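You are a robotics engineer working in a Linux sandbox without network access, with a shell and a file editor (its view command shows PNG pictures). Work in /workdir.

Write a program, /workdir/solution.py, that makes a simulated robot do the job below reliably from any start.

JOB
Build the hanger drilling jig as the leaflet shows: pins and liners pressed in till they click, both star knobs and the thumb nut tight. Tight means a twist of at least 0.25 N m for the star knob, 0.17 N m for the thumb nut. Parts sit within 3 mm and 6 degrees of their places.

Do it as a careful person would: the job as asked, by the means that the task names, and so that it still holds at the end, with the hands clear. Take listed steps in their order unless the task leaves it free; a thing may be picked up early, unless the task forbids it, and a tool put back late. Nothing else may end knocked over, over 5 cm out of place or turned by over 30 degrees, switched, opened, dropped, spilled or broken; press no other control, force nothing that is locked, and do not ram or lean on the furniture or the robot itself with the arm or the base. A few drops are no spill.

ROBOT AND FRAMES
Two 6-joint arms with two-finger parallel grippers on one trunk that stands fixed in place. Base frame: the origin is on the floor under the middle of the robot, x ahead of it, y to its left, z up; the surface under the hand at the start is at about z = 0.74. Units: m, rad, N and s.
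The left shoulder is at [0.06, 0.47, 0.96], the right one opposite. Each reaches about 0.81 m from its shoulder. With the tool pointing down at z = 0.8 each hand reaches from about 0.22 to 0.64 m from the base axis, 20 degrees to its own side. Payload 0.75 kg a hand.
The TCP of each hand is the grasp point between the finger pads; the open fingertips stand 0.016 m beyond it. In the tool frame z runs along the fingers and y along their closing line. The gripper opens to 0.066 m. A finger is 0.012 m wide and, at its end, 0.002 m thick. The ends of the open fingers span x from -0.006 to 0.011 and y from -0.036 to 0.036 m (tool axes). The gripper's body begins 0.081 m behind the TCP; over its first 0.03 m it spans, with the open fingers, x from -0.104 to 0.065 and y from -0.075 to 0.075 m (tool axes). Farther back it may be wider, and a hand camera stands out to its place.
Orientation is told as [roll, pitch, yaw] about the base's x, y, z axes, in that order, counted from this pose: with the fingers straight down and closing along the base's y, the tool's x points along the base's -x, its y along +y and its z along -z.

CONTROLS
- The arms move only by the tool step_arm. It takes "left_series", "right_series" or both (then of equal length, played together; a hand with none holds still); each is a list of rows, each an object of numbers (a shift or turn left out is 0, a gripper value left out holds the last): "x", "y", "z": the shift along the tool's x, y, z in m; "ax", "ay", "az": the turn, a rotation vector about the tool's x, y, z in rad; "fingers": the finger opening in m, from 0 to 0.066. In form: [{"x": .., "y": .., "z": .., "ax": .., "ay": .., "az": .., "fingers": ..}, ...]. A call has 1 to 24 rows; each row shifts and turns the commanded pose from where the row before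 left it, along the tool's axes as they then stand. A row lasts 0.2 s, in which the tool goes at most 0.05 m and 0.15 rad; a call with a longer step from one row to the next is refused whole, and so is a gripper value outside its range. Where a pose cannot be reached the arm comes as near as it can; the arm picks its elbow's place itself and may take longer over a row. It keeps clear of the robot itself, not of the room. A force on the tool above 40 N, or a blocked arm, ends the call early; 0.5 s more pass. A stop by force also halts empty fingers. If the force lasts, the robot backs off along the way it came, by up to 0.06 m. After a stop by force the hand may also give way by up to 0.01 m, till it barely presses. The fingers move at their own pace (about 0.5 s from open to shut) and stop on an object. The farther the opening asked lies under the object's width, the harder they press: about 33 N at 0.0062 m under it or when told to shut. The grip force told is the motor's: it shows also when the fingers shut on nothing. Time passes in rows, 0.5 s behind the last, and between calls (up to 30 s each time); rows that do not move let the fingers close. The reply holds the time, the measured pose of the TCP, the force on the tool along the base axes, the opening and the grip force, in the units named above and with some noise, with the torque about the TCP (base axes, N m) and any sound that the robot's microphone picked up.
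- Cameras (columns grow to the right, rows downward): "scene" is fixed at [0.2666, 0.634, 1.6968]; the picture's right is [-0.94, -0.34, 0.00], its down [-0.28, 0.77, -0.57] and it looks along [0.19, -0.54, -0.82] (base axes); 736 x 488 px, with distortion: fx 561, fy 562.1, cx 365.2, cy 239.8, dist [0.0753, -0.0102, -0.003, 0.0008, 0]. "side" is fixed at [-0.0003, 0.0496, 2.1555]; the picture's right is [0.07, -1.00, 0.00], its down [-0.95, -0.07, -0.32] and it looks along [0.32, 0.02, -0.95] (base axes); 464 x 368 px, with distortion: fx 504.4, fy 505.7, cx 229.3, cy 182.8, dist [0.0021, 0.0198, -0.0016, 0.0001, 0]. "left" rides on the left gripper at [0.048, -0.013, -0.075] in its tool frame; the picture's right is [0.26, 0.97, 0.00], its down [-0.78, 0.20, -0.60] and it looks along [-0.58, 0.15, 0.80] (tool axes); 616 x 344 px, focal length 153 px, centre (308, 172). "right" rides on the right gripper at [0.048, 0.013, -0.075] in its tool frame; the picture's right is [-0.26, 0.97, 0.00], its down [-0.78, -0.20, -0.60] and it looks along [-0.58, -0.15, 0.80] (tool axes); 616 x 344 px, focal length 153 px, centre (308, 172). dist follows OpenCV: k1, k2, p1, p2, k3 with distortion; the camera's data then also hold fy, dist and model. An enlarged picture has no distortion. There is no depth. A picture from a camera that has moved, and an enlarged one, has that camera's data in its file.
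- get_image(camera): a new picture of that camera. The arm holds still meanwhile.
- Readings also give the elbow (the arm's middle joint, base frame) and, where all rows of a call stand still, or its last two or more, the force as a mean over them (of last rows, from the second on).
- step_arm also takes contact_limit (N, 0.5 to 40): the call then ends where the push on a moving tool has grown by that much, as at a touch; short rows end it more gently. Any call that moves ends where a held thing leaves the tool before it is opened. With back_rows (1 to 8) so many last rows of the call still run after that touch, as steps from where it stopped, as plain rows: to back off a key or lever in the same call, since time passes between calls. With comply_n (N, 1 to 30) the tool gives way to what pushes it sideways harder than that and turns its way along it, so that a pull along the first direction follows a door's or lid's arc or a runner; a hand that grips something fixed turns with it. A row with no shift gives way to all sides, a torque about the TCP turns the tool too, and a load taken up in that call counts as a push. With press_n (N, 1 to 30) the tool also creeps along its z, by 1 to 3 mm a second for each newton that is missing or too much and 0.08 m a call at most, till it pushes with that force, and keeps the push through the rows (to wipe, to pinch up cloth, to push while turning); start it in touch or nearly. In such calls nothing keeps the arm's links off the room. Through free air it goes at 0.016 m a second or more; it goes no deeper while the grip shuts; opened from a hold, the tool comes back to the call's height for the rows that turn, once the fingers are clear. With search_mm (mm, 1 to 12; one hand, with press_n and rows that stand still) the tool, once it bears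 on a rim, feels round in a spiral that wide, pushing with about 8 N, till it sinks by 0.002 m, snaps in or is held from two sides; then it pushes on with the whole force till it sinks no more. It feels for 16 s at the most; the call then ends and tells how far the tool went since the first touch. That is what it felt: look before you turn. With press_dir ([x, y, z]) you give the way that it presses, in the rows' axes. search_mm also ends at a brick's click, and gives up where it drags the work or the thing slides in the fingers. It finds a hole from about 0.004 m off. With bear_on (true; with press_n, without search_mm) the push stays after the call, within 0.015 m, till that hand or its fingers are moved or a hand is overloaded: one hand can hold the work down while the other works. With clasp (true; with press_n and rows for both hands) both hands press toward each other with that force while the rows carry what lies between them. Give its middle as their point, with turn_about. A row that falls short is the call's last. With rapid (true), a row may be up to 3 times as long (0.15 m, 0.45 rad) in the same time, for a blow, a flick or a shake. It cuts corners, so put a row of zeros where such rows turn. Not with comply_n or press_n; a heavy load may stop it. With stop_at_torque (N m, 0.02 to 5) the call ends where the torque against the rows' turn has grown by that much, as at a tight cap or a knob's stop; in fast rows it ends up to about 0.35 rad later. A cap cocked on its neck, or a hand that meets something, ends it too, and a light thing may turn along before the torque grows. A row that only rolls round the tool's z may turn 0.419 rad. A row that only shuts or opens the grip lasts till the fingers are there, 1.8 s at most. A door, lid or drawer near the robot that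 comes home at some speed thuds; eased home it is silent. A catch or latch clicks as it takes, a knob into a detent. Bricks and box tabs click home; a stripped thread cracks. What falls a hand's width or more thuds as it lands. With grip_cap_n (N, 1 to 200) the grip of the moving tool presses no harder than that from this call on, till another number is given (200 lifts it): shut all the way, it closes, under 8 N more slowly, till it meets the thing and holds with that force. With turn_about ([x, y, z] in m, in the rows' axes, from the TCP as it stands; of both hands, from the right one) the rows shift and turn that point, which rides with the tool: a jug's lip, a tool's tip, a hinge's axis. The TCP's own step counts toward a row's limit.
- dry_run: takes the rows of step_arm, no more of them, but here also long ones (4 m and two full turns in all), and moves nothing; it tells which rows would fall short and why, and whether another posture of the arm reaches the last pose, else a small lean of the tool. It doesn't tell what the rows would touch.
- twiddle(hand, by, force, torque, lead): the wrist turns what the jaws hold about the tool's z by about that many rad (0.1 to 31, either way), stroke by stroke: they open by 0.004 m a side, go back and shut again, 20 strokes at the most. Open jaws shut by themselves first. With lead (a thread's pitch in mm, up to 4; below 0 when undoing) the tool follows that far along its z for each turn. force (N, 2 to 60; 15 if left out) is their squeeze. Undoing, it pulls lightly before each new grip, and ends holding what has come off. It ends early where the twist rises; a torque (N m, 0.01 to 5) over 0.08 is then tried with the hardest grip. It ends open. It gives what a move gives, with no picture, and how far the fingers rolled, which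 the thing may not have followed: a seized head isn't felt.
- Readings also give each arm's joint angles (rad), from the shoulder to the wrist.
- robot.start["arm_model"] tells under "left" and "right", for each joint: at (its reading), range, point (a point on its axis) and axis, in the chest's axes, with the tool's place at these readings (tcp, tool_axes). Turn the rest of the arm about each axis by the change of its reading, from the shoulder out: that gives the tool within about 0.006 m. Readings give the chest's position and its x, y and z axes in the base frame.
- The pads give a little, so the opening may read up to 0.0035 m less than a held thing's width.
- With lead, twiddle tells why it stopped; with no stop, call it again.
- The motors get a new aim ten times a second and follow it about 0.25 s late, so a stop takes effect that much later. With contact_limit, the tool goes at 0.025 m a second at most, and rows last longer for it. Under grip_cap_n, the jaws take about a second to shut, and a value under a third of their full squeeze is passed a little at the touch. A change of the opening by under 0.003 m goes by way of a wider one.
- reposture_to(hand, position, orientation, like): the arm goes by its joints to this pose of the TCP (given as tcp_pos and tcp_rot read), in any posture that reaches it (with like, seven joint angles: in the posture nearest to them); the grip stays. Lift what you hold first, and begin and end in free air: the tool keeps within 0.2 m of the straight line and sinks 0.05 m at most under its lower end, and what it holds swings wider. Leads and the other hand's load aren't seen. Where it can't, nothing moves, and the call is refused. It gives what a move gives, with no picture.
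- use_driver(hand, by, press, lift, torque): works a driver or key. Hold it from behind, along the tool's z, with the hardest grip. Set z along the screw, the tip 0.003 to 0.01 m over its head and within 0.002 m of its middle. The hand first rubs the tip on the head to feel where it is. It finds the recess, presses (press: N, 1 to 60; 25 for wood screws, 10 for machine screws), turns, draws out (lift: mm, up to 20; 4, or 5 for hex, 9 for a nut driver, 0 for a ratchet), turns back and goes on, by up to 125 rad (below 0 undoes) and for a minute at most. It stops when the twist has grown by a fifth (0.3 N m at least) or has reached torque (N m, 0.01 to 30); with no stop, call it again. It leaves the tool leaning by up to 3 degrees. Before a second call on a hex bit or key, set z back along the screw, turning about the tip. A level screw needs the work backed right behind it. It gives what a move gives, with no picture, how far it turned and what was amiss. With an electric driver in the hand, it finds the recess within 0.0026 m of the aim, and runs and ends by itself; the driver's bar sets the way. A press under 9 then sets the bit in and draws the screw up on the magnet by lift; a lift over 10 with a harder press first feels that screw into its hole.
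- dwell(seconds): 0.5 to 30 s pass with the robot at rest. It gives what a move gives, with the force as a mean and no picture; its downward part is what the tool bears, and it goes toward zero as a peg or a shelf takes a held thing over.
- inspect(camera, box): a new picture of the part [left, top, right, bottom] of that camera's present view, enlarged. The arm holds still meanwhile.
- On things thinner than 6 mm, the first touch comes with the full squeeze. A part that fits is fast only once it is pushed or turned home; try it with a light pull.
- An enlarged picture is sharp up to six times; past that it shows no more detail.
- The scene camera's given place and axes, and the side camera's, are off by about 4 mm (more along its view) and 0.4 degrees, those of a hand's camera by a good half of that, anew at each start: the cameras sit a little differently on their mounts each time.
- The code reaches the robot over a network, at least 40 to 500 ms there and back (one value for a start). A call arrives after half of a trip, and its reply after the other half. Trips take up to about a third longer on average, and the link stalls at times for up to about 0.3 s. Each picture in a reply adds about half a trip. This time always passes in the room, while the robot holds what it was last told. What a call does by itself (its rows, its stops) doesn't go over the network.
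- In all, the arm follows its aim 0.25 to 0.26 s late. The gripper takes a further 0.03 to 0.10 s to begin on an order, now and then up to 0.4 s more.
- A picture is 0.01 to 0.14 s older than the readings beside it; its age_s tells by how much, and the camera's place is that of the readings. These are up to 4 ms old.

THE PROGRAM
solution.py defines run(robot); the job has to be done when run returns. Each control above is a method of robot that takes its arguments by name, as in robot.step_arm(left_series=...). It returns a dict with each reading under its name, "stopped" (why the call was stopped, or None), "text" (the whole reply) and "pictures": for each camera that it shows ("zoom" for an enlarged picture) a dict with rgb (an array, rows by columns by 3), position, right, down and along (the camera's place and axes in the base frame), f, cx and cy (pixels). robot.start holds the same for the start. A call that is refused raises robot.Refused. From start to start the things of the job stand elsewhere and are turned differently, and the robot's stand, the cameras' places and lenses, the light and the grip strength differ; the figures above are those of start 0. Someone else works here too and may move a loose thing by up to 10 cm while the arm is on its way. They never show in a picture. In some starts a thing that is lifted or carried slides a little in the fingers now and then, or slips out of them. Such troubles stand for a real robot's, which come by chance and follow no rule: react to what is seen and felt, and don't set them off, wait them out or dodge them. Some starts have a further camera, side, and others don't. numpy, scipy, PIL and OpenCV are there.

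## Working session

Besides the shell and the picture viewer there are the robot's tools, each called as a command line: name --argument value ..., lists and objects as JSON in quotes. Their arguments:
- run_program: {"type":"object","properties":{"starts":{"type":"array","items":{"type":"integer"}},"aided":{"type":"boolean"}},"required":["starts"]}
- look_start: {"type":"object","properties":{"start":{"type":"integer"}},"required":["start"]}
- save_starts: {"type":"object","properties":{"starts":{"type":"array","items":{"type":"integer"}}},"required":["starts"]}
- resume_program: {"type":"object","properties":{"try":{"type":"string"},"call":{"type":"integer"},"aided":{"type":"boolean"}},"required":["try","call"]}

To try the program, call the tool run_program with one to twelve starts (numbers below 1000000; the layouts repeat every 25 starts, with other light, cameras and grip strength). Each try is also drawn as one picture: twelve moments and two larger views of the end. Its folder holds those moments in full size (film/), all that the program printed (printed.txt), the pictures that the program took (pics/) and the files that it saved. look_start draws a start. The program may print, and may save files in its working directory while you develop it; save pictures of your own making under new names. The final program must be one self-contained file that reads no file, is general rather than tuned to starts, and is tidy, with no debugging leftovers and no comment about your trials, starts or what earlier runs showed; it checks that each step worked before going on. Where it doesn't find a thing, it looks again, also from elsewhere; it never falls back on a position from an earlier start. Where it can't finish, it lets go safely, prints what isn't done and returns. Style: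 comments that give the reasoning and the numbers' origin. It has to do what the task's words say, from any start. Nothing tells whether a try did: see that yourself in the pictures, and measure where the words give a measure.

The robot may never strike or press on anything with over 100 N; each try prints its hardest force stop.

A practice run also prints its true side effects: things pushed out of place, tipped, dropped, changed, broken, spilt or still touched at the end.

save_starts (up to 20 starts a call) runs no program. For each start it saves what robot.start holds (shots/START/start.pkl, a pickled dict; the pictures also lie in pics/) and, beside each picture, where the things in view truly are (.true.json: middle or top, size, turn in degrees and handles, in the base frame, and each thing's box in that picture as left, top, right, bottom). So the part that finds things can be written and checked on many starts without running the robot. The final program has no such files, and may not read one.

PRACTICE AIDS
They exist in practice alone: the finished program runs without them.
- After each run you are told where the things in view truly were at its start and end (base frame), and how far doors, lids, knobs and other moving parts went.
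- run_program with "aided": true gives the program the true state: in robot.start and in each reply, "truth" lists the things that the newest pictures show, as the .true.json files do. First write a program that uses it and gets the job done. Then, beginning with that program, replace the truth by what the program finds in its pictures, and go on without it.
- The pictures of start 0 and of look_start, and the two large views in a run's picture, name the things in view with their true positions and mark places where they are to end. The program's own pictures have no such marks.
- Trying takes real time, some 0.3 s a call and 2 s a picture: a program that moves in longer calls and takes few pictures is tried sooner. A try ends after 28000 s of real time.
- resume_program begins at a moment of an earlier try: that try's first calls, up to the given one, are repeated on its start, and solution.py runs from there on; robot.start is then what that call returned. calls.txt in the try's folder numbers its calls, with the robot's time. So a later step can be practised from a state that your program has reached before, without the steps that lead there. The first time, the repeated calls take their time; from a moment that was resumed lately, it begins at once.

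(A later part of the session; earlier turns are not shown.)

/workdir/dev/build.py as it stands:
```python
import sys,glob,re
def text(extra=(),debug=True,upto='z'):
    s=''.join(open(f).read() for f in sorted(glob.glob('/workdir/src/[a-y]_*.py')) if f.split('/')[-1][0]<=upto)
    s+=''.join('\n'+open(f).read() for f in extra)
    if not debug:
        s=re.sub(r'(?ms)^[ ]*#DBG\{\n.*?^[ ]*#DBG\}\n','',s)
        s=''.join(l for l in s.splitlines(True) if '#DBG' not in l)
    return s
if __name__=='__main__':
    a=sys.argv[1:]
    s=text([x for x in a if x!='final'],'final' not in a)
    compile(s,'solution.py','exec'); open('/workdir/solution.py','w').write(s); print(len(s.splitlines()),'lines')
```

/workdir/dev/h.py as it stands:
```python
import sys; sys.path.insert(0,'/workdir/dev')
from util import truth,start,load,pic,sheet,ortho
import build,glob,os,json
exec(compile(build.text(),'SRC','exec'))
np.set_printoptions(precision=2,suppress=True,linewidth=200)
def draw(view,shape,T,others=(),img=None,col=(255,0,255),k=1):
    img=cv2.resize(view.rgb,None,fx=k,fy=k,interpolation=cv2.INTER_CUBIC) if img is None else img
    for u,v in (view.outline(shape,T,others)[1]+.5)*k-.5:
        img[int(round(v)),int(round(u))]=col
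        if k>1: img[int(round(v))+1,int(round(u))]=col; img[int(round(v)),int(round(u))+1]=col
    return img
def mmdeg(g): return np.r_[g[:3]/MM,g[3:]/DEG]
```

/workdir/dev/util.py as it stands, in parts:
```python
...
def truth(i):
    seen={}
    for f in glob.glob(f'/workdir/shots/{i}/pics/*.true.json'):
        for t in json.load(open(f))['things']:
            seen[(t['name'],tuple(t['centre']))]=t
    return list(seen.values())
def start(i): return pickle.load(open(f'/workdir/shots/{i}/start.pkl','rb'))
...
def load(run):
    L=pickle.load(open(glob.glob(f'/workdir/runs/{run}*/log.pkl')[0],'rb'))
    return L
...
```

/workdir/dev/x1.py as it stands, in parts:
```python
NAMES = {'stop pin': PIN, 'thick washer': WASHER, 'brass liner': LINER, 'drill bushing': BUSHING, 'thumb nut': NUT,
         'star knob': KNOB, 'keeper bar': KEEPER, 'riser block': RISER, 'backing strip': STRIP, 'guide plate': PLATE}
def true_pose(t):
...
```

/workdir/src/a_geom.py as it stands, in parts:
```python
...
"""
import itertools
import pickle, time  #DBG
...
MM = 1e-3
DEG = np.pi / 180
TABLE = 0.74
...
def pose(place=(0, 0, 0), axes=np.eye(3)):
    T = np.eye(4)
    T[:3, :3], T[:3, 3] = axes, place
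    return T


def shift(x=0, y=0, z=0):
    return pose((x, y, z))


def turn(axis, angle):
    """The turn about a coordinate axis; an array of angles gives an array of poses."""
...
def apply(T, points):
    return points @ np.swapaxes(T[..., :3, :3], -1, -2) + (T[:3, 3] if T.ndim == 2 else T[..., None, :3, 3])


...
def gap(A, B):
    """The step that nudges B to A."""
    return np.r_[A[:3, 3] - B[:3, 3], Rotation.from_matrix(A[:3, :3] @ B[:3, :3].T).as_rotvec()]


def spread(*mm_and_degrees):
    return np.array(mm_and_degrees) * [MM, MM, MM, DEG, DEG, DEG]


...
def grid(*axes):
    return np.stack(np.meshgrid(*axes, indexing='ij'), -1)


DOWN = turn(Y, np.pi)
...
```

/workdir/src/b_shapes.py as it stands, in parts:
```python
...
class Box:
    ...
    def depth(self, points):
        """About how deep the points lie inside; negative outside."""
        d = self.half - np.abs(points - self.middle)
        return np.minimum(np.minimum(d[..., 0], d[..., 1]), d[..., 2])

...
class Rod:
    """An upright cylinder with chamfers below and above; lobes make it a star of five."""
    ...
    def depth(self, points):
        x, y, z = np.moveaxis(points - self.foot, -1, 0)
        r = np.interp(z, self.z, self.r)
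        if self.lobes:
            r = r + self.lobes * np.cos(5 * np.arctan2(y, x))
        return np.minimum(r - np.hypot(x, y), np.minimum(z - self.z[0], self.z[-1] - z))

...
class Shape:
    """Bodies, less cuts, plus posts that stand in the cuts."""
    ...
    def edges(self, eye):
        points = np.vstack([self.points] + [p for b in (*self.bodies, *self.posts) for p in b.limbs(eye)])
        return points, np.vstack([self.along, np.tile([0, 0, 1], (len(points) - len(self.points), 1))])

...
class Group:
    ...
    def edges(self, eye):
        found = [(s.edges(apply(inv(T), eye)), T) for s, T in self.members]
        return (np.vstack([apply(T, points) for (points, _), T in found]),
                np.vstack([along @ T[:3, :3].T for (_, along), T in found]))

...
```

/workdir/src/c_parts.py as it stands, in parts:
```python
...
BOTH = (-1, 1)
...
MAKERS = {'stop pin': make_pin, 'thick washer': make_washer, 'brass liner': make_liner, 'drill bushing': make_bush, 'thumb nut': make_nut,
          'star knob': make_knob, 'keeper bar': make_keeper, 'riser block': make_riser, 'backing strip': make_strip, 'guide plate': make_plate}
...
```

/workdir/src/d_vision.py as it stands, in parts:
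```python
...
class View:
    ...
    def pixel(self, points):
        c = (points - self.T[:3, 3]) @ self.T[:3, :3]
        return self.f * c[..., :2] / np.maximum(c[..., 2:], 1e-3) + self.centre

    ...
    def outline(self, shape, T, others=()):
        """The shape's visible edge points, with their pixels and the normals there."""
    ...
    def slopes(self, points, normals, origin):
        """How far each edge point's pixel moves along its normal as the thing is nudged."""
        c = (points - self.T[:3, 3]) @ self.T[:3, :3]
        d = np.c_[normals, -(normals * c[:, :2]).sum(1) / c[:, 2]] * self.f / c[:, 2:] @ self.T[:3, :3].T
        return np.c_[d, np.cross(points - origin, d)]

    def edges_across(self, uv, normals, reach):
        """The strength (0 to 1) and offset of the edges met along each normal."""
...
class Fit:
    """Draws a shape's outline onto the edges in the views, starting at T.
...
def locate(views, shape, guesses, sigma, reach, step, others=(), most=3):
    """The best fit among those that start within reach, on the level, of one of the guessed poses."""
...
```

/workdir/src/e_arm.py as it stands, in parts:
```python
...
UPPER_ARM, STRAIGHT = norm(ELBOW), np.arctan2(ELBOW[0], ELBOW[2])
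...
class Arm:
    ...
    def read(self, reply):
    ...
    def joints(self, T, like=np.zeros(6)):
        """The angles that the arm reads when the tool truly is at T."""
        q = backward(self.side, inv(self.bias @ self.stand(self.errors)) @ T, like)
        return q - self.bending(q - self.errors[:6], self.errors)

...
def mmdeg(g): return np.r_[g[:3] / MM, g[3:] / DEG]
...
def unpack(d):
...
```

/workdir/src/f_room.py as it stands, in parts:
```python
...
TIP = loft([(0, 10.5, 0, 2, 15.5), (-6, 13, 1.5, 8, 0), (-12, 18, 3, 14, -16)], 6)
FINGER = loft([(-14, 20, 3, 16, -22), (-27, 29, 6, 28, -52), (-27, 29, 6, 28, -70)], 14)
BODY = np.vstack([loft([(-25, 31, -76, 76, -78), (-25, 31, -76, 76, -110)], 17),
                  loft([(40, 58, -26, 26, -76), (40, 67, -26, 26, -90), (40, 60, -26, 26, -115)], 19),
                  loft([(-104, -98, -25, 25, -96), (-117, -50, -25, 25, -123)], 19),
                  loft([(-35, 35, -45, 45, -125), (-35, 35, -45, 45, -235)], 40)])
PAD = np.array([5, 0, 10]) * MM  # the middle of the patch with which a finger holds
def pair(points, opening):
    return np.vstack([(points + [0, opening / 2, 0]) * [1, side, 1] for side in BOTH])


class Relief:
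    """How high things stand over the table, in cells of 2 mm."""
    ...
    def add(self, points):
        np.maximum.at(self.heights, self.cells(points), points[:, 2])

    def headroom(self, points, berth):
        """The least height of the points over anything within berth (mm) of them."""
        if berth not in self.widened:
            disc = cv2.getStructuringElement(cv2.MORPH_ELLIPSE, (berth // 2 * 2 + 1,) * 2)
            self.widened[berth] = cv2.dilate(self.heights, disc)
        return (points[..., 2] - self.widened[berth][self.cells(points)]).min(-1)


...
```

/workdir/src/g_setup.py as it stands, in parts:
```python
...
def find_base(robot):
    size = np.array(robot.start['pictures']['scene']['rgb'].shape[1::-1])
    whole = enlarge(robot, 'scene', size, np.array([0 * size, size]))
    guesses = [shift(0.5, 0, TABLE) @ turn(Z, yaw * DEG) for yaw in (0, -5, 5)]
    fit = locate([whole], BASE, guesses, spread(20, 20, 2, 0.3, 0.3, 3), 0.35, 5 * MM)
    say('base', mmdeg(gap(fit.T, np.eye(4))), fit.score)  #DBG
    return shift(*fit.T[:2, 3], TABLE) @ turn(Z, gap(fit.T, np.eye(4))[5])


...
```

View /workdir/pics/close2.png

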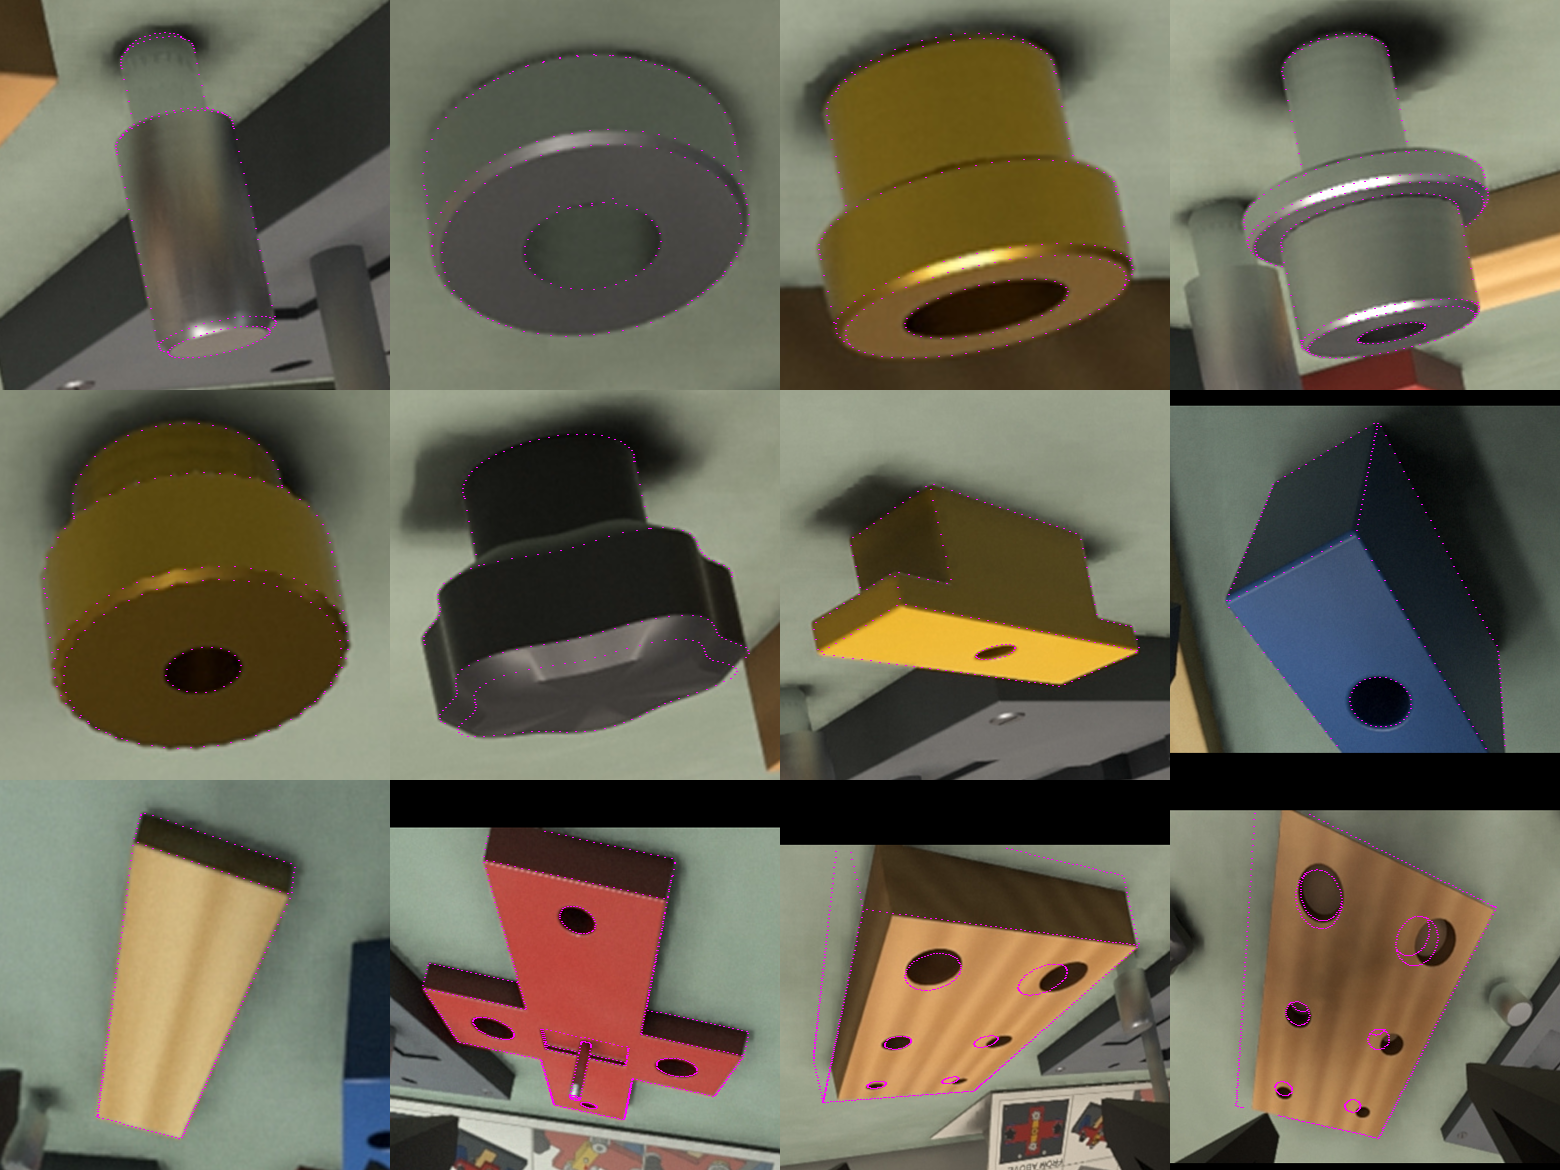

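```bash
cd /workdir; cat > /tmp/t4.py <<'EOF'
exec(open('/workdir/dev/dims.py').read())
def free_dims(make,obs,free,dims=None,iters=5,sig=spread(10,10,10,.5,.5,5)):
    D={k:p.default for k,p in _i.signature(make).parameters.items()}; D.update(dims or {}); Ts=[T for v,T in obs]
    for it in range(iters):
        S=make(**D); S2=[make(**{**D,k:D[k]+.004}) for k in free]
        Hs=np.eye(len(free))/1.5**2; g=np.zeros(len(free)); scs=[]
        for i,(v,T) in enumerate(obs):
            f=Fit([v],S,Ts[i],sig,reaches=(16,8,4) if it==0 else (6,4),prior=T); Ts[i]=f.T; scs.append(f.score)
            P,uv,n=v.outline(S,f.T); J=v.slopes(P,n,f.T[:3,3]); le=apply(inv(f.T),v.T[:3,3]); Pl=apply(inv(f.T),P); K=[]
            for s2 in S2:
                A=np.vstack([s2.all_points,s2.edges(le)[0]]); dd,ii=cKDTree(A).query(Pl)
                K.append(np.where(dd<2e-5,((v.pixel(apply(f.T,A[ii]))-uv)*n).sum(1)/.004,0))
            K=np.array(K).T
            s,where=v.edges_across(uv,n,6); w=s*np.exp(-where**2/(2*(2.5 if it<2 else 1.2)**2)); r=(w*where).sum(1)/(w.sum(1)+1e-9); c=w.sum(1)/(w.sum(1)+.3)/4
            A=(J.T*c)@J+np.diag(sig**-2.); B=(J.T*c)@K
            Hs+=(K.T*c)@K-B.T@np.linalg.solve(A,B); g+=K.T@(c*r)-B.T@np.linalg.solve(A,J.T@(c*r)-gap(f.T,T)/sig**2)
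        for k,x in zip(free,np.linalg.solve(Hs,g)): D[k]=D[k]+x
    print(make.__name__,{k:round(float(x),2) for k,x in D.items()},np.round(scs,2))
    return D,Ts
def make_base(lx=170, ly=230, h=18, pl=131.5, pw=41.5, pz=6, nl=34, nw=74, rl=61.5, rw=27.5, rz=15, sy=85, sd=10, sz=92.5, hx=70, hy=45, hd=11, sc=9,sx=73,scy=103,sh=.6):
    return Shape([Box(lx, ly, 0, h)]+[Rod(sc, h-1, h+sh, x=i*sx, y=j*scy) for i in BOTH for j in BOTH],
        [Box(pl, pw, pz, h), Box(nl, nw, pz, h)]+[b for j in BOTH for b in (Box(rl, rw, rz, h, 0, j*sy), Rod(hd, 3, h, x=hx, y=j*hy))],[Rod(sd,10,sz,(0,1),y=j*sy) for j in BOTH])
LL=load('015'); base=[e for e in LL if e['tag']=='base'][0]['T']
obs=[(unpack(e['view']),base) for e in LL if e['tag']=='cal']
free_dims(make_base,obs,'lx h pl pw pz nl nw rl rw rz sy sd sz hx hy hd sc sx scy sh'.split(),iters=4)
L=[e for e in LL if e['tag']=='close']
FREE={'stop pin':('d0 h0 h',{}),'thick washer':('b h',dict(d=25)),'brass liner':('d0 h0 b h',dict(d=26,h0=12)),'drill bushing':('d0 h0 hf d b h',dict(df=32,d=24,h0=19.3,hf=23,b=9)),'thumb nut':('d0 h0 b h',dict(d=25)),'star knob':('d0 h0 d lobe',dict(h0=16,lobe=1.8)),'keeper bar':('l0 h0 h b w',{}),'riser block':('w h b',{}),'backing strip':('w h',{}),'guide plate':('h b bl rl rw rz sd sz w w2 sy lx',{}),'rack':('w h hx hy b0 b1 b2',dict(l=160,w=100,hx=55,hy=30,b1=14))}
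MAKERS['rack']=make_rack
for name,(free,dims) in FREE.items():
    E=[e for e in L if e['thing']['name']==name]
    t=E[0]['thing']; vs=[unpack(e['view']) for e in E]; S=MAKERS[name](**dims)
    T0=shift(t['centre'][0]+.006,t['centre'][1]-.010,TABLE)@turn(Z,(t.get('yaw',0)+90*(name in('keeper bar','riser block','backing strip','guide plate')))*DEG)
    f=locate(vs,S,[T0@turn(Z,a*DEG) for a in (range(0,72,12) if 'knob' in name else [0])],spread(10,10,1,.1,.1,10),.02,.002)
    T=shift(*f.T[:2,3],TABLE)@turn(Z,gap(f.T,np.eye(4))[5])
    D,Ts=free_dims(MAKERS[name],[(v,T) for v in vs],free.split(),dims)
    for v,Ti in zip(vs,Ts): print('    ',mmdeg(gap(Ti,T0)),'dist %.0f'%(norm(v.T[:3,3]-T[:3,3])*1e3))
EOF
python3 /tmp/t4.py
```

```text
make_base {'lx': 170.08, 'ly': 230.0, 'h': 16.9, 'pl': 131.41, 'pw': 41.29, 'pz': 6.18, 'nl': 33.68, 'nw': 73.95, 'rl': 61.75, 'rw': 27.82, 'rz': 15.52, 'sy': 85.06, 'sd': 9.7, 'sz': 92.5, 'hx': 70.3, 'hy': 45.07, 'hd': 8.83, 'sc': 7.81, 'sx': 73.08, 'scy': 103.09, 'sh': 0.9} [0.83 0.82 0.83 0.81 0.79 0.8  0.8  0.79 0.83 0.84 0.83 0.85 0.83 0.8  0.83 0.81]
make_pin {'d0': 9.94, 'h0': 11.51, 'd': 16.0, 'h': 39.87, 'c': 1.0, 'cb': 0.6, 'c0': 1.0} [0.61 0.54 0.64]
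     [ 1.06 -1.42 -0.96  0.19 -0.55 -0.14] dist 170
     [ 0.74 -0.98  0.56  0.07 -0.02 -0.17] dist 161
     [-0.08 -1.31  1.53 -0.22  0.31 -0.18] dist 187
make_washer {'d': 25.0, 'b': 10.77, 'h': 8.06, 'c': 0.7} [0.75 0.79]
     [-0.37 -0.31  0.95  0.17 -0.1   0.02] dist 155
     [ 0.57 -0.51  1.04 -0.11  0.02  0.03] dist 149
make_liner {'d0': 19.86, 'h0': 12.25, 'd': 26.0, 'h': 19.73, 'b': 14.28, 'c': 0.7, 'c0': 0.8} [0.74 0.8  0.85]
     [ 0.77 -0.47  0.26  0.24 -0.28 -0.11] dist 162
     [ 1.66 -0.57  0.48 -0.01 -0.05 -0.11] dist 154
     [ 2.19  0.79  1.2   0.17 -0.09 -0.11] dist 184
make_bush {'d0': 14.14, 'h0': 19.33, 'df': 32.0, 'hf': 22.94, 'd': 23.71, 'h': 36.89, 'b': 9.07, 'c': 0.7, 'c0': 0.8} [0.69 0.77 0.81]
     [-0.43 -0.1   0.1   0.06 -0.03 -0.71] dist 177
     [-0.15 -0.39  0.4  -0.06  0.12 -0.71] dist 157
     [-0.33  0.58  0.5   0.02  0.21 -0.71] dist 183
make_nut {'d0': 18.5, 'h0': 7.99, 'd': 25.0, 'h': 17.74, 'b': 6.38, 'c': 0.7} [0.71 0.83]
     [ 1.15  0.85 -0.61  0.27 -0.11  0.04] dist 161
     [ 2.21  1.72 -0.29 -0.04  0.03  0.04] dist 153
make_knob {'d0': 21.95, 'h0': 15.86, 'd': 38.48, 'h': 28.0, 'lobe': 1.79, 'c': 2.0} [0.62 0.65 0.63]
     [ 1.21 -1.69  0.61 -0.04 -0.12 54.23] dist 167
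     [ 2.29 -1.5   0.79  0.05 -0.26 54.44] dist 160
     [ 2.64 -1.19  1.9  -0.21 -0.88 54.17] dist 189
make_keeper {'l0': 39.56, 'h0': 16.08, 'l': 64.0, 'w': 20.06, 'h': 20.83, 'b': 7.11} [0.85 0.92 0.82]
     [ 1.25  0.34 -0.99 -0.07 -0.54  0.05] dist 163
     [ 1.59  0.81 -0.03  0.1  -0.16  0.05] dist 154
     [ 2.39  1.34  0.99  0.4  -0.75  0.15] dist 184
make_riser {'l': 60.0, 'w': 26.2, 'h': 50.26, 'b': 11.53} [0.81]
     [ 4.34 -0.93 -3.3  -0.22  0.19 -0.3 ] dist 183
make_strip {'l': 130.0, 'w': 39.8, 'h': 10.5} [0.95 0.96]
     [ 1.35 -0.08  1.5  -0.46 -0.03 -0.44] dist 215
     [ 0.36 -1.3   2.39 -0.08 -0.09 -0.43] dist 215
make_plate {'l': 200.0, 'w': 50.01, 'l2': 140.0, 'w2': 49.92, 'h': 10.72, 'b': 10.77, 'sy': 84.81, 'bl': 19.72, 'lx': 45.08, 'rl': 41.28, 'rw': 21.15, 'rz': 8.48, 'sd': 5.13, 'sz': 35.34} [0.88 0.84 0.88]
     [ 2.    0.11  1.93 -0.11 -0.01 -0.51] dist 225
     [ 2.53 -0.84  2.19 -0.22 -0.29 -0.64] dist 221
     [ 2.39 -1.47  1.98 -0.22 -0.07 -0.79] dist 250
make_rack {'l': 160.0, 'w': 102.05, 'h': 27.82, 'hx': 58.21, 'hy': 30.11, 'b0': 20.7, 'b1': 14.39, 'b2': 9.91} [0.97 0.88 0.83]
     [ 0.89 -1.73  2.28 -0.16 -0.23 -0.27] dist 231
     [ 1.15 -4.68  1.35 -0.11 -0.21 -0.51] dist 218
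     [-1.76 -3.34  0.36 -0.19 -0.04 -0.42] dist 243
```

```bash
cd /workdir; cat > src/c_parts.py <<'EOF'


# ---------------------------------------------------------------- the kit, as measured in close-up pictures

def skin(shape, step=1.5 * MM):
    """Points all over a shape's surface."""
    points = grid(*(np.linspace(a + 1e-4, b - 1e-4, int((b - a) / step) + 2) for a, b in zip(shape.low, shape.high)))
    inside = shape.depth(points) > 0
    return points[inside & ~binary_erosion(inside)]


class Kind:
    """A sort of part, upright, with its origin under its middle.

    ways: in how many turns about its axis it looks the same (0: it is round).
    grips: where the pads may take it, best first: (height, width, turns of the closing line from y).
    rests: how else it can lie on a table, as turns (axis, degrees).
    reversible: it looks the same upside down.
    """

    def __init__(self, name, colour, shape, ways=0, grips=(), rests=(), reversible=False):
        self.name, self.colour, self.shape, self.ways, self.grips = name, colour, shape, ways, grips
        self.skin = skin(shape)
        self.middle = np.array([0, 0, shape.high[2] / 2])
        self.radius = norm(shape.points - self.middle, axis=1).max()
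        rests = [turn(axis, angle * DEG) @ shift(*-self.middle) for axis, angle in [(X, 0), *rests]]
        self.rests = [shift(z=-apply(T, shape.points)[:, 2].min()) @ T for T in rests]
        self.spins = turn(Z, np.arange(ways or 24) * 2 * np.pi / (ways or 24))
        flipped = self.spins @ shift(*2 * self.middle) @ turn(X, np.pi)
        self.twins = np.vstack([self.spins, flipped]) if reversible else self.spins


BOTH = (-1, 1)
BASE = Kind('base', 'steel', Shape(
    [Box(170, 230, 0.5, 17.6)] + [Rod(8, 17, 18.5, x=i * 73, y=j * 103) for i in BOTH for j in BOTH],
    [Box(131.5, 41.3, 6, 17.6), Box(34, 74, 6, 17.6)] + [Box(61.6, 27.6, 15, 17.6, y=j * 85) for j in BOTH]
    + [Rod(10, 3, 17.6, x=70, y=j * 45) for j in BOTH],
    [Rod(9.8, 10, 92.5, (0, 1), y=j * 85) for j in BOTH]))
RACK = Kind('rack', 'wood', Shape(
    [Box(160, 102, 0, 28)], [Rod(d, 8, 28, x=x, y=j * 30) for x, d in ((-58, 21), (0, 14.5), (58, 10)) for j in BOTH]), 1)

ACROSS = [np.eye(4)]
ENDWISE = [turn(X, k * np.pi / 2) for k in BOTH]
PIN = Kind('stop pin', 'steel', Shape([Rod(10, 0, 11.5, (1, 0)), Rod(16, 11.5, 40, (0.6, 1))]),
           0, [(29, 16, ACROSS), (22, 16, ACROSS)], [(Y, 90), (Y, 180)])
STRIP = Kind('backing strip', 'wood', Shape([Box(130, 39.8, 0.4, 11.6)]),
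             2, [(7, 40, ACROSS), (8.5, 40, ACROSS), (6, 12, ENDWISE)], [(X, 90)], True)
RISER = Kind('riser', 'blue', Shape([Box(60, 26, 0, 48.5)], [Rod(11.6, 0, 48.5)]),
             2, [(35, 26, ACROSS), (24, 26, ACROSS), (24, 48.5, ENDWISE)], [(X, 90), (Y, 90)], True)
# The plate hangs level from its own stud, which the jaws can take from any side.
PLATE = Kind('guide plate', 'red', Shape(
    [Box(50, 200, 0.3, 11.6), Box(140, 50, 0.3, 11.6)],
    [Box(41.3, 21.2, 9, 11.6)] + [Rod(11, 0.3, 11.6, y=j * 85) for j in BOTH] + [Rod(20, 0.3, 11.6, x=j * 45) for j in BOTH],
    [Rod(5.4, 9, 35.8, (0, 0.6))]), 2, [(22, 6, turn(Z, np.arange(0, 180, 15) * DEG))])
WASHER = Kind('washer', 'steel', Shape([Rod(25, 0, 8, (0.7, 0.7))], [Rod(10.8, 0, 8)]),
              0, [(6.5, 25, ACROSS), (8.3, 25, ACROSS), (4, 25, ACROSS)], [(Y, 90)], True)
# A star knob is held between a lobe and the hollow opposite.
KNOB = Kind('star knob', 'black', Shape([Rod(22, 0, 16), Rod(38.5, 16, 28, (0, 2), lobes=1.8)]),
            5, [(22, 38.5, [shift(1.8 * MM) @ turn(Z, k * np.pi / 2) for k in BOTH])], [(Y, 90), (Y, 180)])
LINER = Kind('liner', 'brass', Shape([Rod(19.9, 0, 12.2, (0.8, 0)), Rod(26, 12.2, 19.7, (0, 0.7))], [Rod(14.3, 0, 19.7)]),
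             0, [(18.5, 26, ACROSS), (20.3, 26, ACROSS), (16, 26, ACROSS)], [(Y, 90), (Y, 76), (Y, 180)])
BUSHING = Kind('bushing', 'steel', Shape(
    [Rod(14.1, 0, 19.3, (0.8, 0)), Rod(32, 19.3, 23, (0, 0.7)), Rod(23.8, 23, 37, (0, 0.7))], [Rod(9, 0, 37)]),
    0, [(31.5, 24, ACROSS), (21, 32, ACROSS)], [(Y, 106), (Y, 180)])
KEEPER = Kind('keeper bar', 'yellow', Shape([Box(39.7, 20, 0, 16.1), Box(64, 20, 16.1, 20.9)], [Rod(7.1, 0, 20.9)]),
              2, [(13, 20, ACROSS), (10.5, 21, ENDWISE)], [(X, 90), (Y, 180)])
NUT = Kind('thumb nut', 'brass', Shape([Rod(18.5, 0, 8), Rod(25, 8, 17.8, (0, 0.7))], [Rod(6.4, 0, 17.8)]),
           0, [(13, 25, ACROSS)], [(Y, 90), (Y, 180)])
KINDS = [PIN, STRIP, RISER, PLATE, WASHER, KNOB, LINER, BUSHING, KEEPER, NUT]


class Place:
    """Where a part belongs, relative to the base. It goes the last depth (mm) down a hole or a stud."""

    def __init__(self, kind, x, y, z, depth):
        self.kind, self.T, self.depth = kind, shift(x * MM, y * MM, z * MM), depth * MM


# The leaflet's steps; within one, the order is free. The studs end 92.5 mm over the table, the
# risers at 63.5 mm, the plate at 75.5 mm and its own stud at 99.3 mm.
STEPS = [[Place(PIN, 70, j * 45, 6.5, 11.5) for j in BOTH] + [Place(STRIP, 0, 0, 6, 12)],
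         [Place(RISER, 0, j * 85, 15, 77.5) for j in BOTH],
         [Place(PLATE, 0, 0, 63.5, 29)],
         [Place(WASHER, 0, j * 85, 75.5, 17) for j in BOTH],
         [Place(KNOB, 0, j * 85, 83.5, 9) for j in BOTH],
         [Place(LINER, j * 45, 0, 63.3, 12.2) for j in BOTH],
         [Place(BUSHING, j * 45, 0, 63.7, 19.3) for j in BOTH],
         [Place(KEEPER, 0, 0, 72.5, 26.8)],
         [Place(NUT, 0, 0, 93.4, 5.9)]]
SCREWED, PRESSED = (KNOB, NUT), (PIN, LINER)


class Part:
    def __init__(self, kind, T):
        self.kind, self.T, self.place = kind, T, None

    @property
    def middle(self):
        return apply(self.T, self.kind.middle)
EOF
sed -i 's/\], BASE, /], BASE.shape, /g' src/g_setup.py
cat > src/h_plan.py <<'EOF'


# ---------------------------------------------------------------- choosing grasps

SLACK = 10 * MM  # how much wider than a part the jaws open round it
HOVER = 45 * MM
STROKE = 72 * DEG  # a fifth of a turn brings the star knob's next lobe to the pad


@functools.cache
def grasps(kind):
    """The tool's poses in the part's frame, with the width held and what each costs."""
    found = []
    for rank, (height, width, frames) in enumerate(kind.grips):
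        hand = np.vstack([pair(np.vstack([TIP, FINGER]), (width + 5) * MM), BODY])
        for frame in frames:
            G = shift(z=height * MM) @ frame @ turn(Y, np.arange(-180, 180, 5) * DEG) @ DOWN @ shift(*-PAD)
            found += [(T, width * MM, rank) for T in G[kind.shape.depth(apply(G, hand)).max(1) < -0.5 * MM]]
    return tuple(map(np.array, zip(*found)))


def beyond(value, soft, hard):
    """A cost that begins at soft, grows to 4 at hard and is endless past it."""
    share = np.maximum((value - soft) / (hard - soft), 0)
    return np.where(share > 1, np.inf, 4 * share ** 2)


def posture_cost(arm, tools):
    """Keeps off the ends of the reach and of the joints, the robot's own body and the wrist's dead point."""
    q = arm.joints(tools)
    bend = q[..., 2] + min(arm.errors[2], 0) - STRAIGHT
    return (beyond(bend, 0.65, 0.25) + beyond(q[..., 2], 2.3, 2.62) + beyond(np.abs(q[..., 4]), 0.45, 0.15)
            + beyond(q[..., 4], 0, -0.6) + 2 * (q[..., 4] < 0) + beyond(q[..., 4], 1.8, 2.1) + beyond(q[..., 1], 0.95, 1.15)
            + beyond(np.abs(q[..., 5]), 1.7, 2.85))


def hand_cost(arm, tools, widths, relief, rise, turning=0):
    """What it costs to have the open hand at each pose, to come down by rise and to turn about the part."""
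    lean = np.arccos(-tools[:, 2, 2].clip(-1, 1))
    cost = (lean / (30 * DEG)) ** 2 + (tools[:, 2, 1] / 0.07) ** 2
    cost += np.maximum(posture_cost(arm, tools), posture_cost(arm, shift(z=rise) @ tools) - 1)
    for angle in (0, turning / 2, turning) if turning else (0,):
        ok = np.flatnonzero(np.isfinite(cost))
        T = tools[ok]
        if angle:
            pads = apply(T, PAD[None])[:, 0]
            T = turn(Z, -angle) @ T
            T[:, :3, 3] += pads - apply(T, PAD[None])[:, 0]
            cost[ok] += posture_cost(arm, T) / 2
        T = T.astype(np.float32)
        sideways = (T[:, None, :3, 1] * (widths[ok, None, None] + SLACK) / 2).astype(np.float32)
        for points, berths, margin in ((TIP, (2, 6, 10), 0.7 * MM), (FINGER, (8, 14), 3 * MM), (BODY, (12, 20), 4 * MM)):
            if points is BODY:
                at = apply(T, np.float32(points))
            else:
                at = np.hstack([apply(T, np.float32(points * [1, s, 1])) + s * sideways for s in BOTH])
            for berth, price in zip(berths, (np.inf, 2, 0.7)):
                cost[ok[relief.headroom(at, berth) < margin]] += price
    return cost


def grasp_costs(arms, kind, poses, relief, rise=HOVER, turning=0):
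    """For each pose of the part, arm and grasp: the least cost, and the tool's pose that has it."""
    G, widths, ranks = grasps(kind)
    costs, tools = np.full((len(poses), len(arms), len(G)), np.inf), np.zeros((len(poses), len(arms), len(G), 4, 4))
    ways = kind.twins[:, None] @ G
    # The jaws must be about level, and the fingers must point down by 15 degrees or more.
    up = np.einsum('pi,tgij->ptgj', poses[:, 2, :3], ways[..., :3, :3])
    p, t, g = np.nonzero((np.abs(up[..., 1]) < 0.14) & (up[..., 2] < -0.25))
    T = poses[p] @ ways[t, g]
    for a, arm in enumerate(arms):
        cost = hand_cost(arm, T, widths[g], relief, rise, turning) + ranks[g] * 0.7
        order = np.argsort(-cost)
        costs[p[order], a, g[order]], tools[p[order], a, g[order]] = cost[order], T[order]
    return costs, tools


def free_poses(kind, rests, relief, spots):
    """Poses in which the part could be laid down on the table at these spots."""
    poses = []
    for k in rests:
        yaws = [0] if k == 0 and not kind.ways else np.arange(0, 360 / (kind.ways if k == 0 else 1), 15)
        poses += [shift(*spot) @ turn(Z, yaw * DEG) @ kind.rests[k] for spot in spots for yaw in yaws]
    poses = np.array(poses)
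    outline = apply(poses, kind.shape.points[::len(kind.shape.points) // 150 + 1])
    outline[..., 2] = TABLE
    return poses[relief.headroom(outline, 12) > -MM]


class Move:
    """One carry: this arm takes the part at the tool's pose, and brings it to the target."""

    def __init__(self, cost, arm, tool, width, target, last):
        self.cost, self.arm, self.tool, self.width, self.target, self.last = cost, arm, tool, width, target, last


def plan(arms, part, goal, depth, relief, spots, handicap=(0, 0)):
    """The first move of the cheapest way to bring the part to the goal, or None.

    If no single grasp serves both ends, the part is laid down on the way, up to three times: to
    hand it to the other arm, to turn it round or to stand it up.
    """
    kind = part.kind
    first, tools = grasp_costs(arms, kind, part.T[None], relief)
    first = first + np.array(handicap)[:, None]
    last = 2 * grasp_costs(arms, kind, goal[None], relief, depth + 8 * MM, STROKE * (kind in SCREWED))[0]
    total, targets = first + last, goal[None]
    if total.min() > 22 and np.isfinite(first.min() + last.min()):
        upright = np.abs(part.T[2, 2]) > 0.9 and any(twin[2, 2] * part.T[2, 2] > 0 for twin in kind.twins)
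        stops = free_poses(kind, [0] if upright else range(len(kind.rests)), relief, spots)
        # Every further carry takes time and may go wrong: it counts 12.
        between = grasp_costs(arms, kind, stops, relief)[0] + 6
        rest = np.full(len(stops), np.inf)
        for _ in range(3):
            onward = np.minimum(last[0], (between + rest[:, None, None]).min(0, initial=np.inf))
            rest = (between + onward).min((1, 2))
        total, targets = np.vstack([total, first + between + rest[:, None, None]]), np.vstack([targets, stops])
    k, a, g = np.unravel_index(total.argmin(), total.shape)
    if np.isfinite(total[k, a, g]):
        return Move(total[k, a, g], arms[a], tools[0, a, g], grasps(kind)[1][g], targets[k], k == 0)
EOF
sed -i 's/^import itertools/import functools\nimport itertools/' src/a_geom.py
cat > dev/fake.py <<'EOF'
NAMES = {'stop pin': PIN, 'thick washer': WASHER, 'brass liner': LINER, 'drill bushing': BUSHING, 'thumb nut': NUT,
         'star knob': KNOB, 'keeper bar': KEEPER, 'riser block': RISER, 'backing strip': STRIP, 'guide plate': PLATE}
def true_pose(t, yaw=None):
    k = NAMES[t['name']]
    yaw = t['yaw'] + 90 * (k.ways == 2) if yaw is None else yaw
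    return pose(t['centre']) @ turn(Z, yaw * DEG) @ turn(Y, t['tilt'] * DEG) @ shift(*-k.middle)
EOF
cat > /tmp/t5.py <<'EOF'
exec(open('/workdir/dev/h.py').read()); exec(open('/workdir/dev/fake.py').read())
B={0:(566,120),1:(514,178),2:(527,58),3:(580,13),4:(526,74),5:(529,-25),6:(527,-31),7:(537,11),8:(522,29),9:(522,70),10:(526,73),11:(526,68),12:(522,-30),13:(535,-29),14:(519,130),15:(520,-26),16:(521,66),17:(568,70),18:(522,67),19:(516,20)}
class R: pass
for i in map(int,sys.argv[1:]):
    r=R(); r.start=start(i); arms=[Arm(r,n) for n in('left','right')]; base=shift(*np.array(B[i])*MM,TABLE); t0=time.time()
    parts=[Part(NAMES[t['name']],true_pose(t)) for t in truth(i)]
    for p in parts: p.T[2,3]-=min(0,apply(p.T,p.kind.shape.points)[:,2].min()-TABLE)
    fixed=Relief(); fixed.add(apply(base,BASE.skin)); fixed.add(apply(shift(y=-.23)@base,RACK.skin)); fixed.heights[int((B[i][0]*MM+.2-.1)/.002):]=1.0
    def relief(skip):
        h=Relief(fixed.heights)
        for p in parts:
            if p is not skip: h.add(apply(p.T,p.kind.skin))
        return h
    out=[]
    for step in STEPS:
        for pl in step:
            c=[p for p in parts if p.kind is pl.kind and not p.place]
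            if not c: out.append(pl.kind.name[-5:]+' missing'); continue
            goal=base@pl.T; p=min(c,key=lambda p:norm(p.middle-goal[:3,3])); s=pl.kind.name[-5:]
            for _ in range(4):
                h=relief(p); spots=grid(np.arange(.29,.48,.03),np.arange(-.2,.33,.035),[TABLE]).reshape(-1,3)
                m=plan(arms,p,goal,pl.depth,h,spots)
                if m is None: s+=' NONE'; break
                s+=' %s%d/%d'%(m.arm.name[0],np.degrees(np.arcsin(-m.tool[2,0])*-1),m.cost); p.T=m.target
                if m.last: break
            p.T=goal; p.place=pl; out.append(s)
    print(i,'%.0fs'%(time.time()-t0),'; '.join(out))
EOF
python3 /tmp/t5.py 0 1 2 3 5 12
```

```text
0 40s p pin l-40/10; p pin r0/17 l-20/5; strip l-20/9; riser l39/7; riser l-5/0; plate l-15/0; asher NONE; asher r0/12 l0/0;  knob l-45/8;  knob l-10/0; liner l-15/1; liner r-25/17 l-25/4; shing NONE; shing r0/14 l-25/2; r bar r-30/19 l-15/0; b nut l-20/1
1 32s p pin NONE; p pin r0/12 l-5/0; strip l0/1; riser l-10/1; riser l9/0; plate l0/0; asher l-10/2; asher r-15/13 l0/0;  knob l-15/0;  knob r-40/16 l0/0; liner NONE; liner l-5/0; shing r-40/17 l0/0; shing r0/12 l-5/0; r bar l-20/1; b nut l-5/0
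2 32s p pin l-40/10; p pin l-20/5; strip l24/11; riser l0/16 r-30/4; riser l-5/1; plate l-15/0; asher r-20/3; asher r0/12 l0/0;  knob r-35/4;  knob r0/12 l-5/0; liner l-10/0; liner r0/16 l-25/4; shing l-10/0; shing r-45/16; r bar l-25/5; b nut l-30/3
3 35s p pin NONE; p pin NONE; strip NONE; riser NONE; riser l-25/3; plate l-35/4; asher r-25/4; asher r0/15 l-20/3;  knob r-40/8;  knob r0/16 l-35/4; liner l-25/4; liner NONE; shing NONE; shing r0/21 l-45/9; r bar r0/31 l-45/19; b nut l-50/13
5 18s p pin r24/17; p pin r-50/24; strip r34/14; riser l0/12 r-10/0; riser l19/3; plate l-35/4; asher r29/13; asher r44/11;  knob r-10/0;  knob r0/13 l-20/1; liner NONE; liner r-30/6; shing r-15/0; shing r-30/3; r bar r29/3; b nut r-30/3
12 1s p pin r-7/15; p pin r-45/15; strip r-30/13; riser r-5/0; riser l-20/1; plate l-35/4; asher r-20/4; asher l-15/3;  knob r-10/0;  knob r-50/19; liner r-10/0; liner r-30/5; shing r-10/0; shing NONE; r bar r24/3; b nut r-25/2
```

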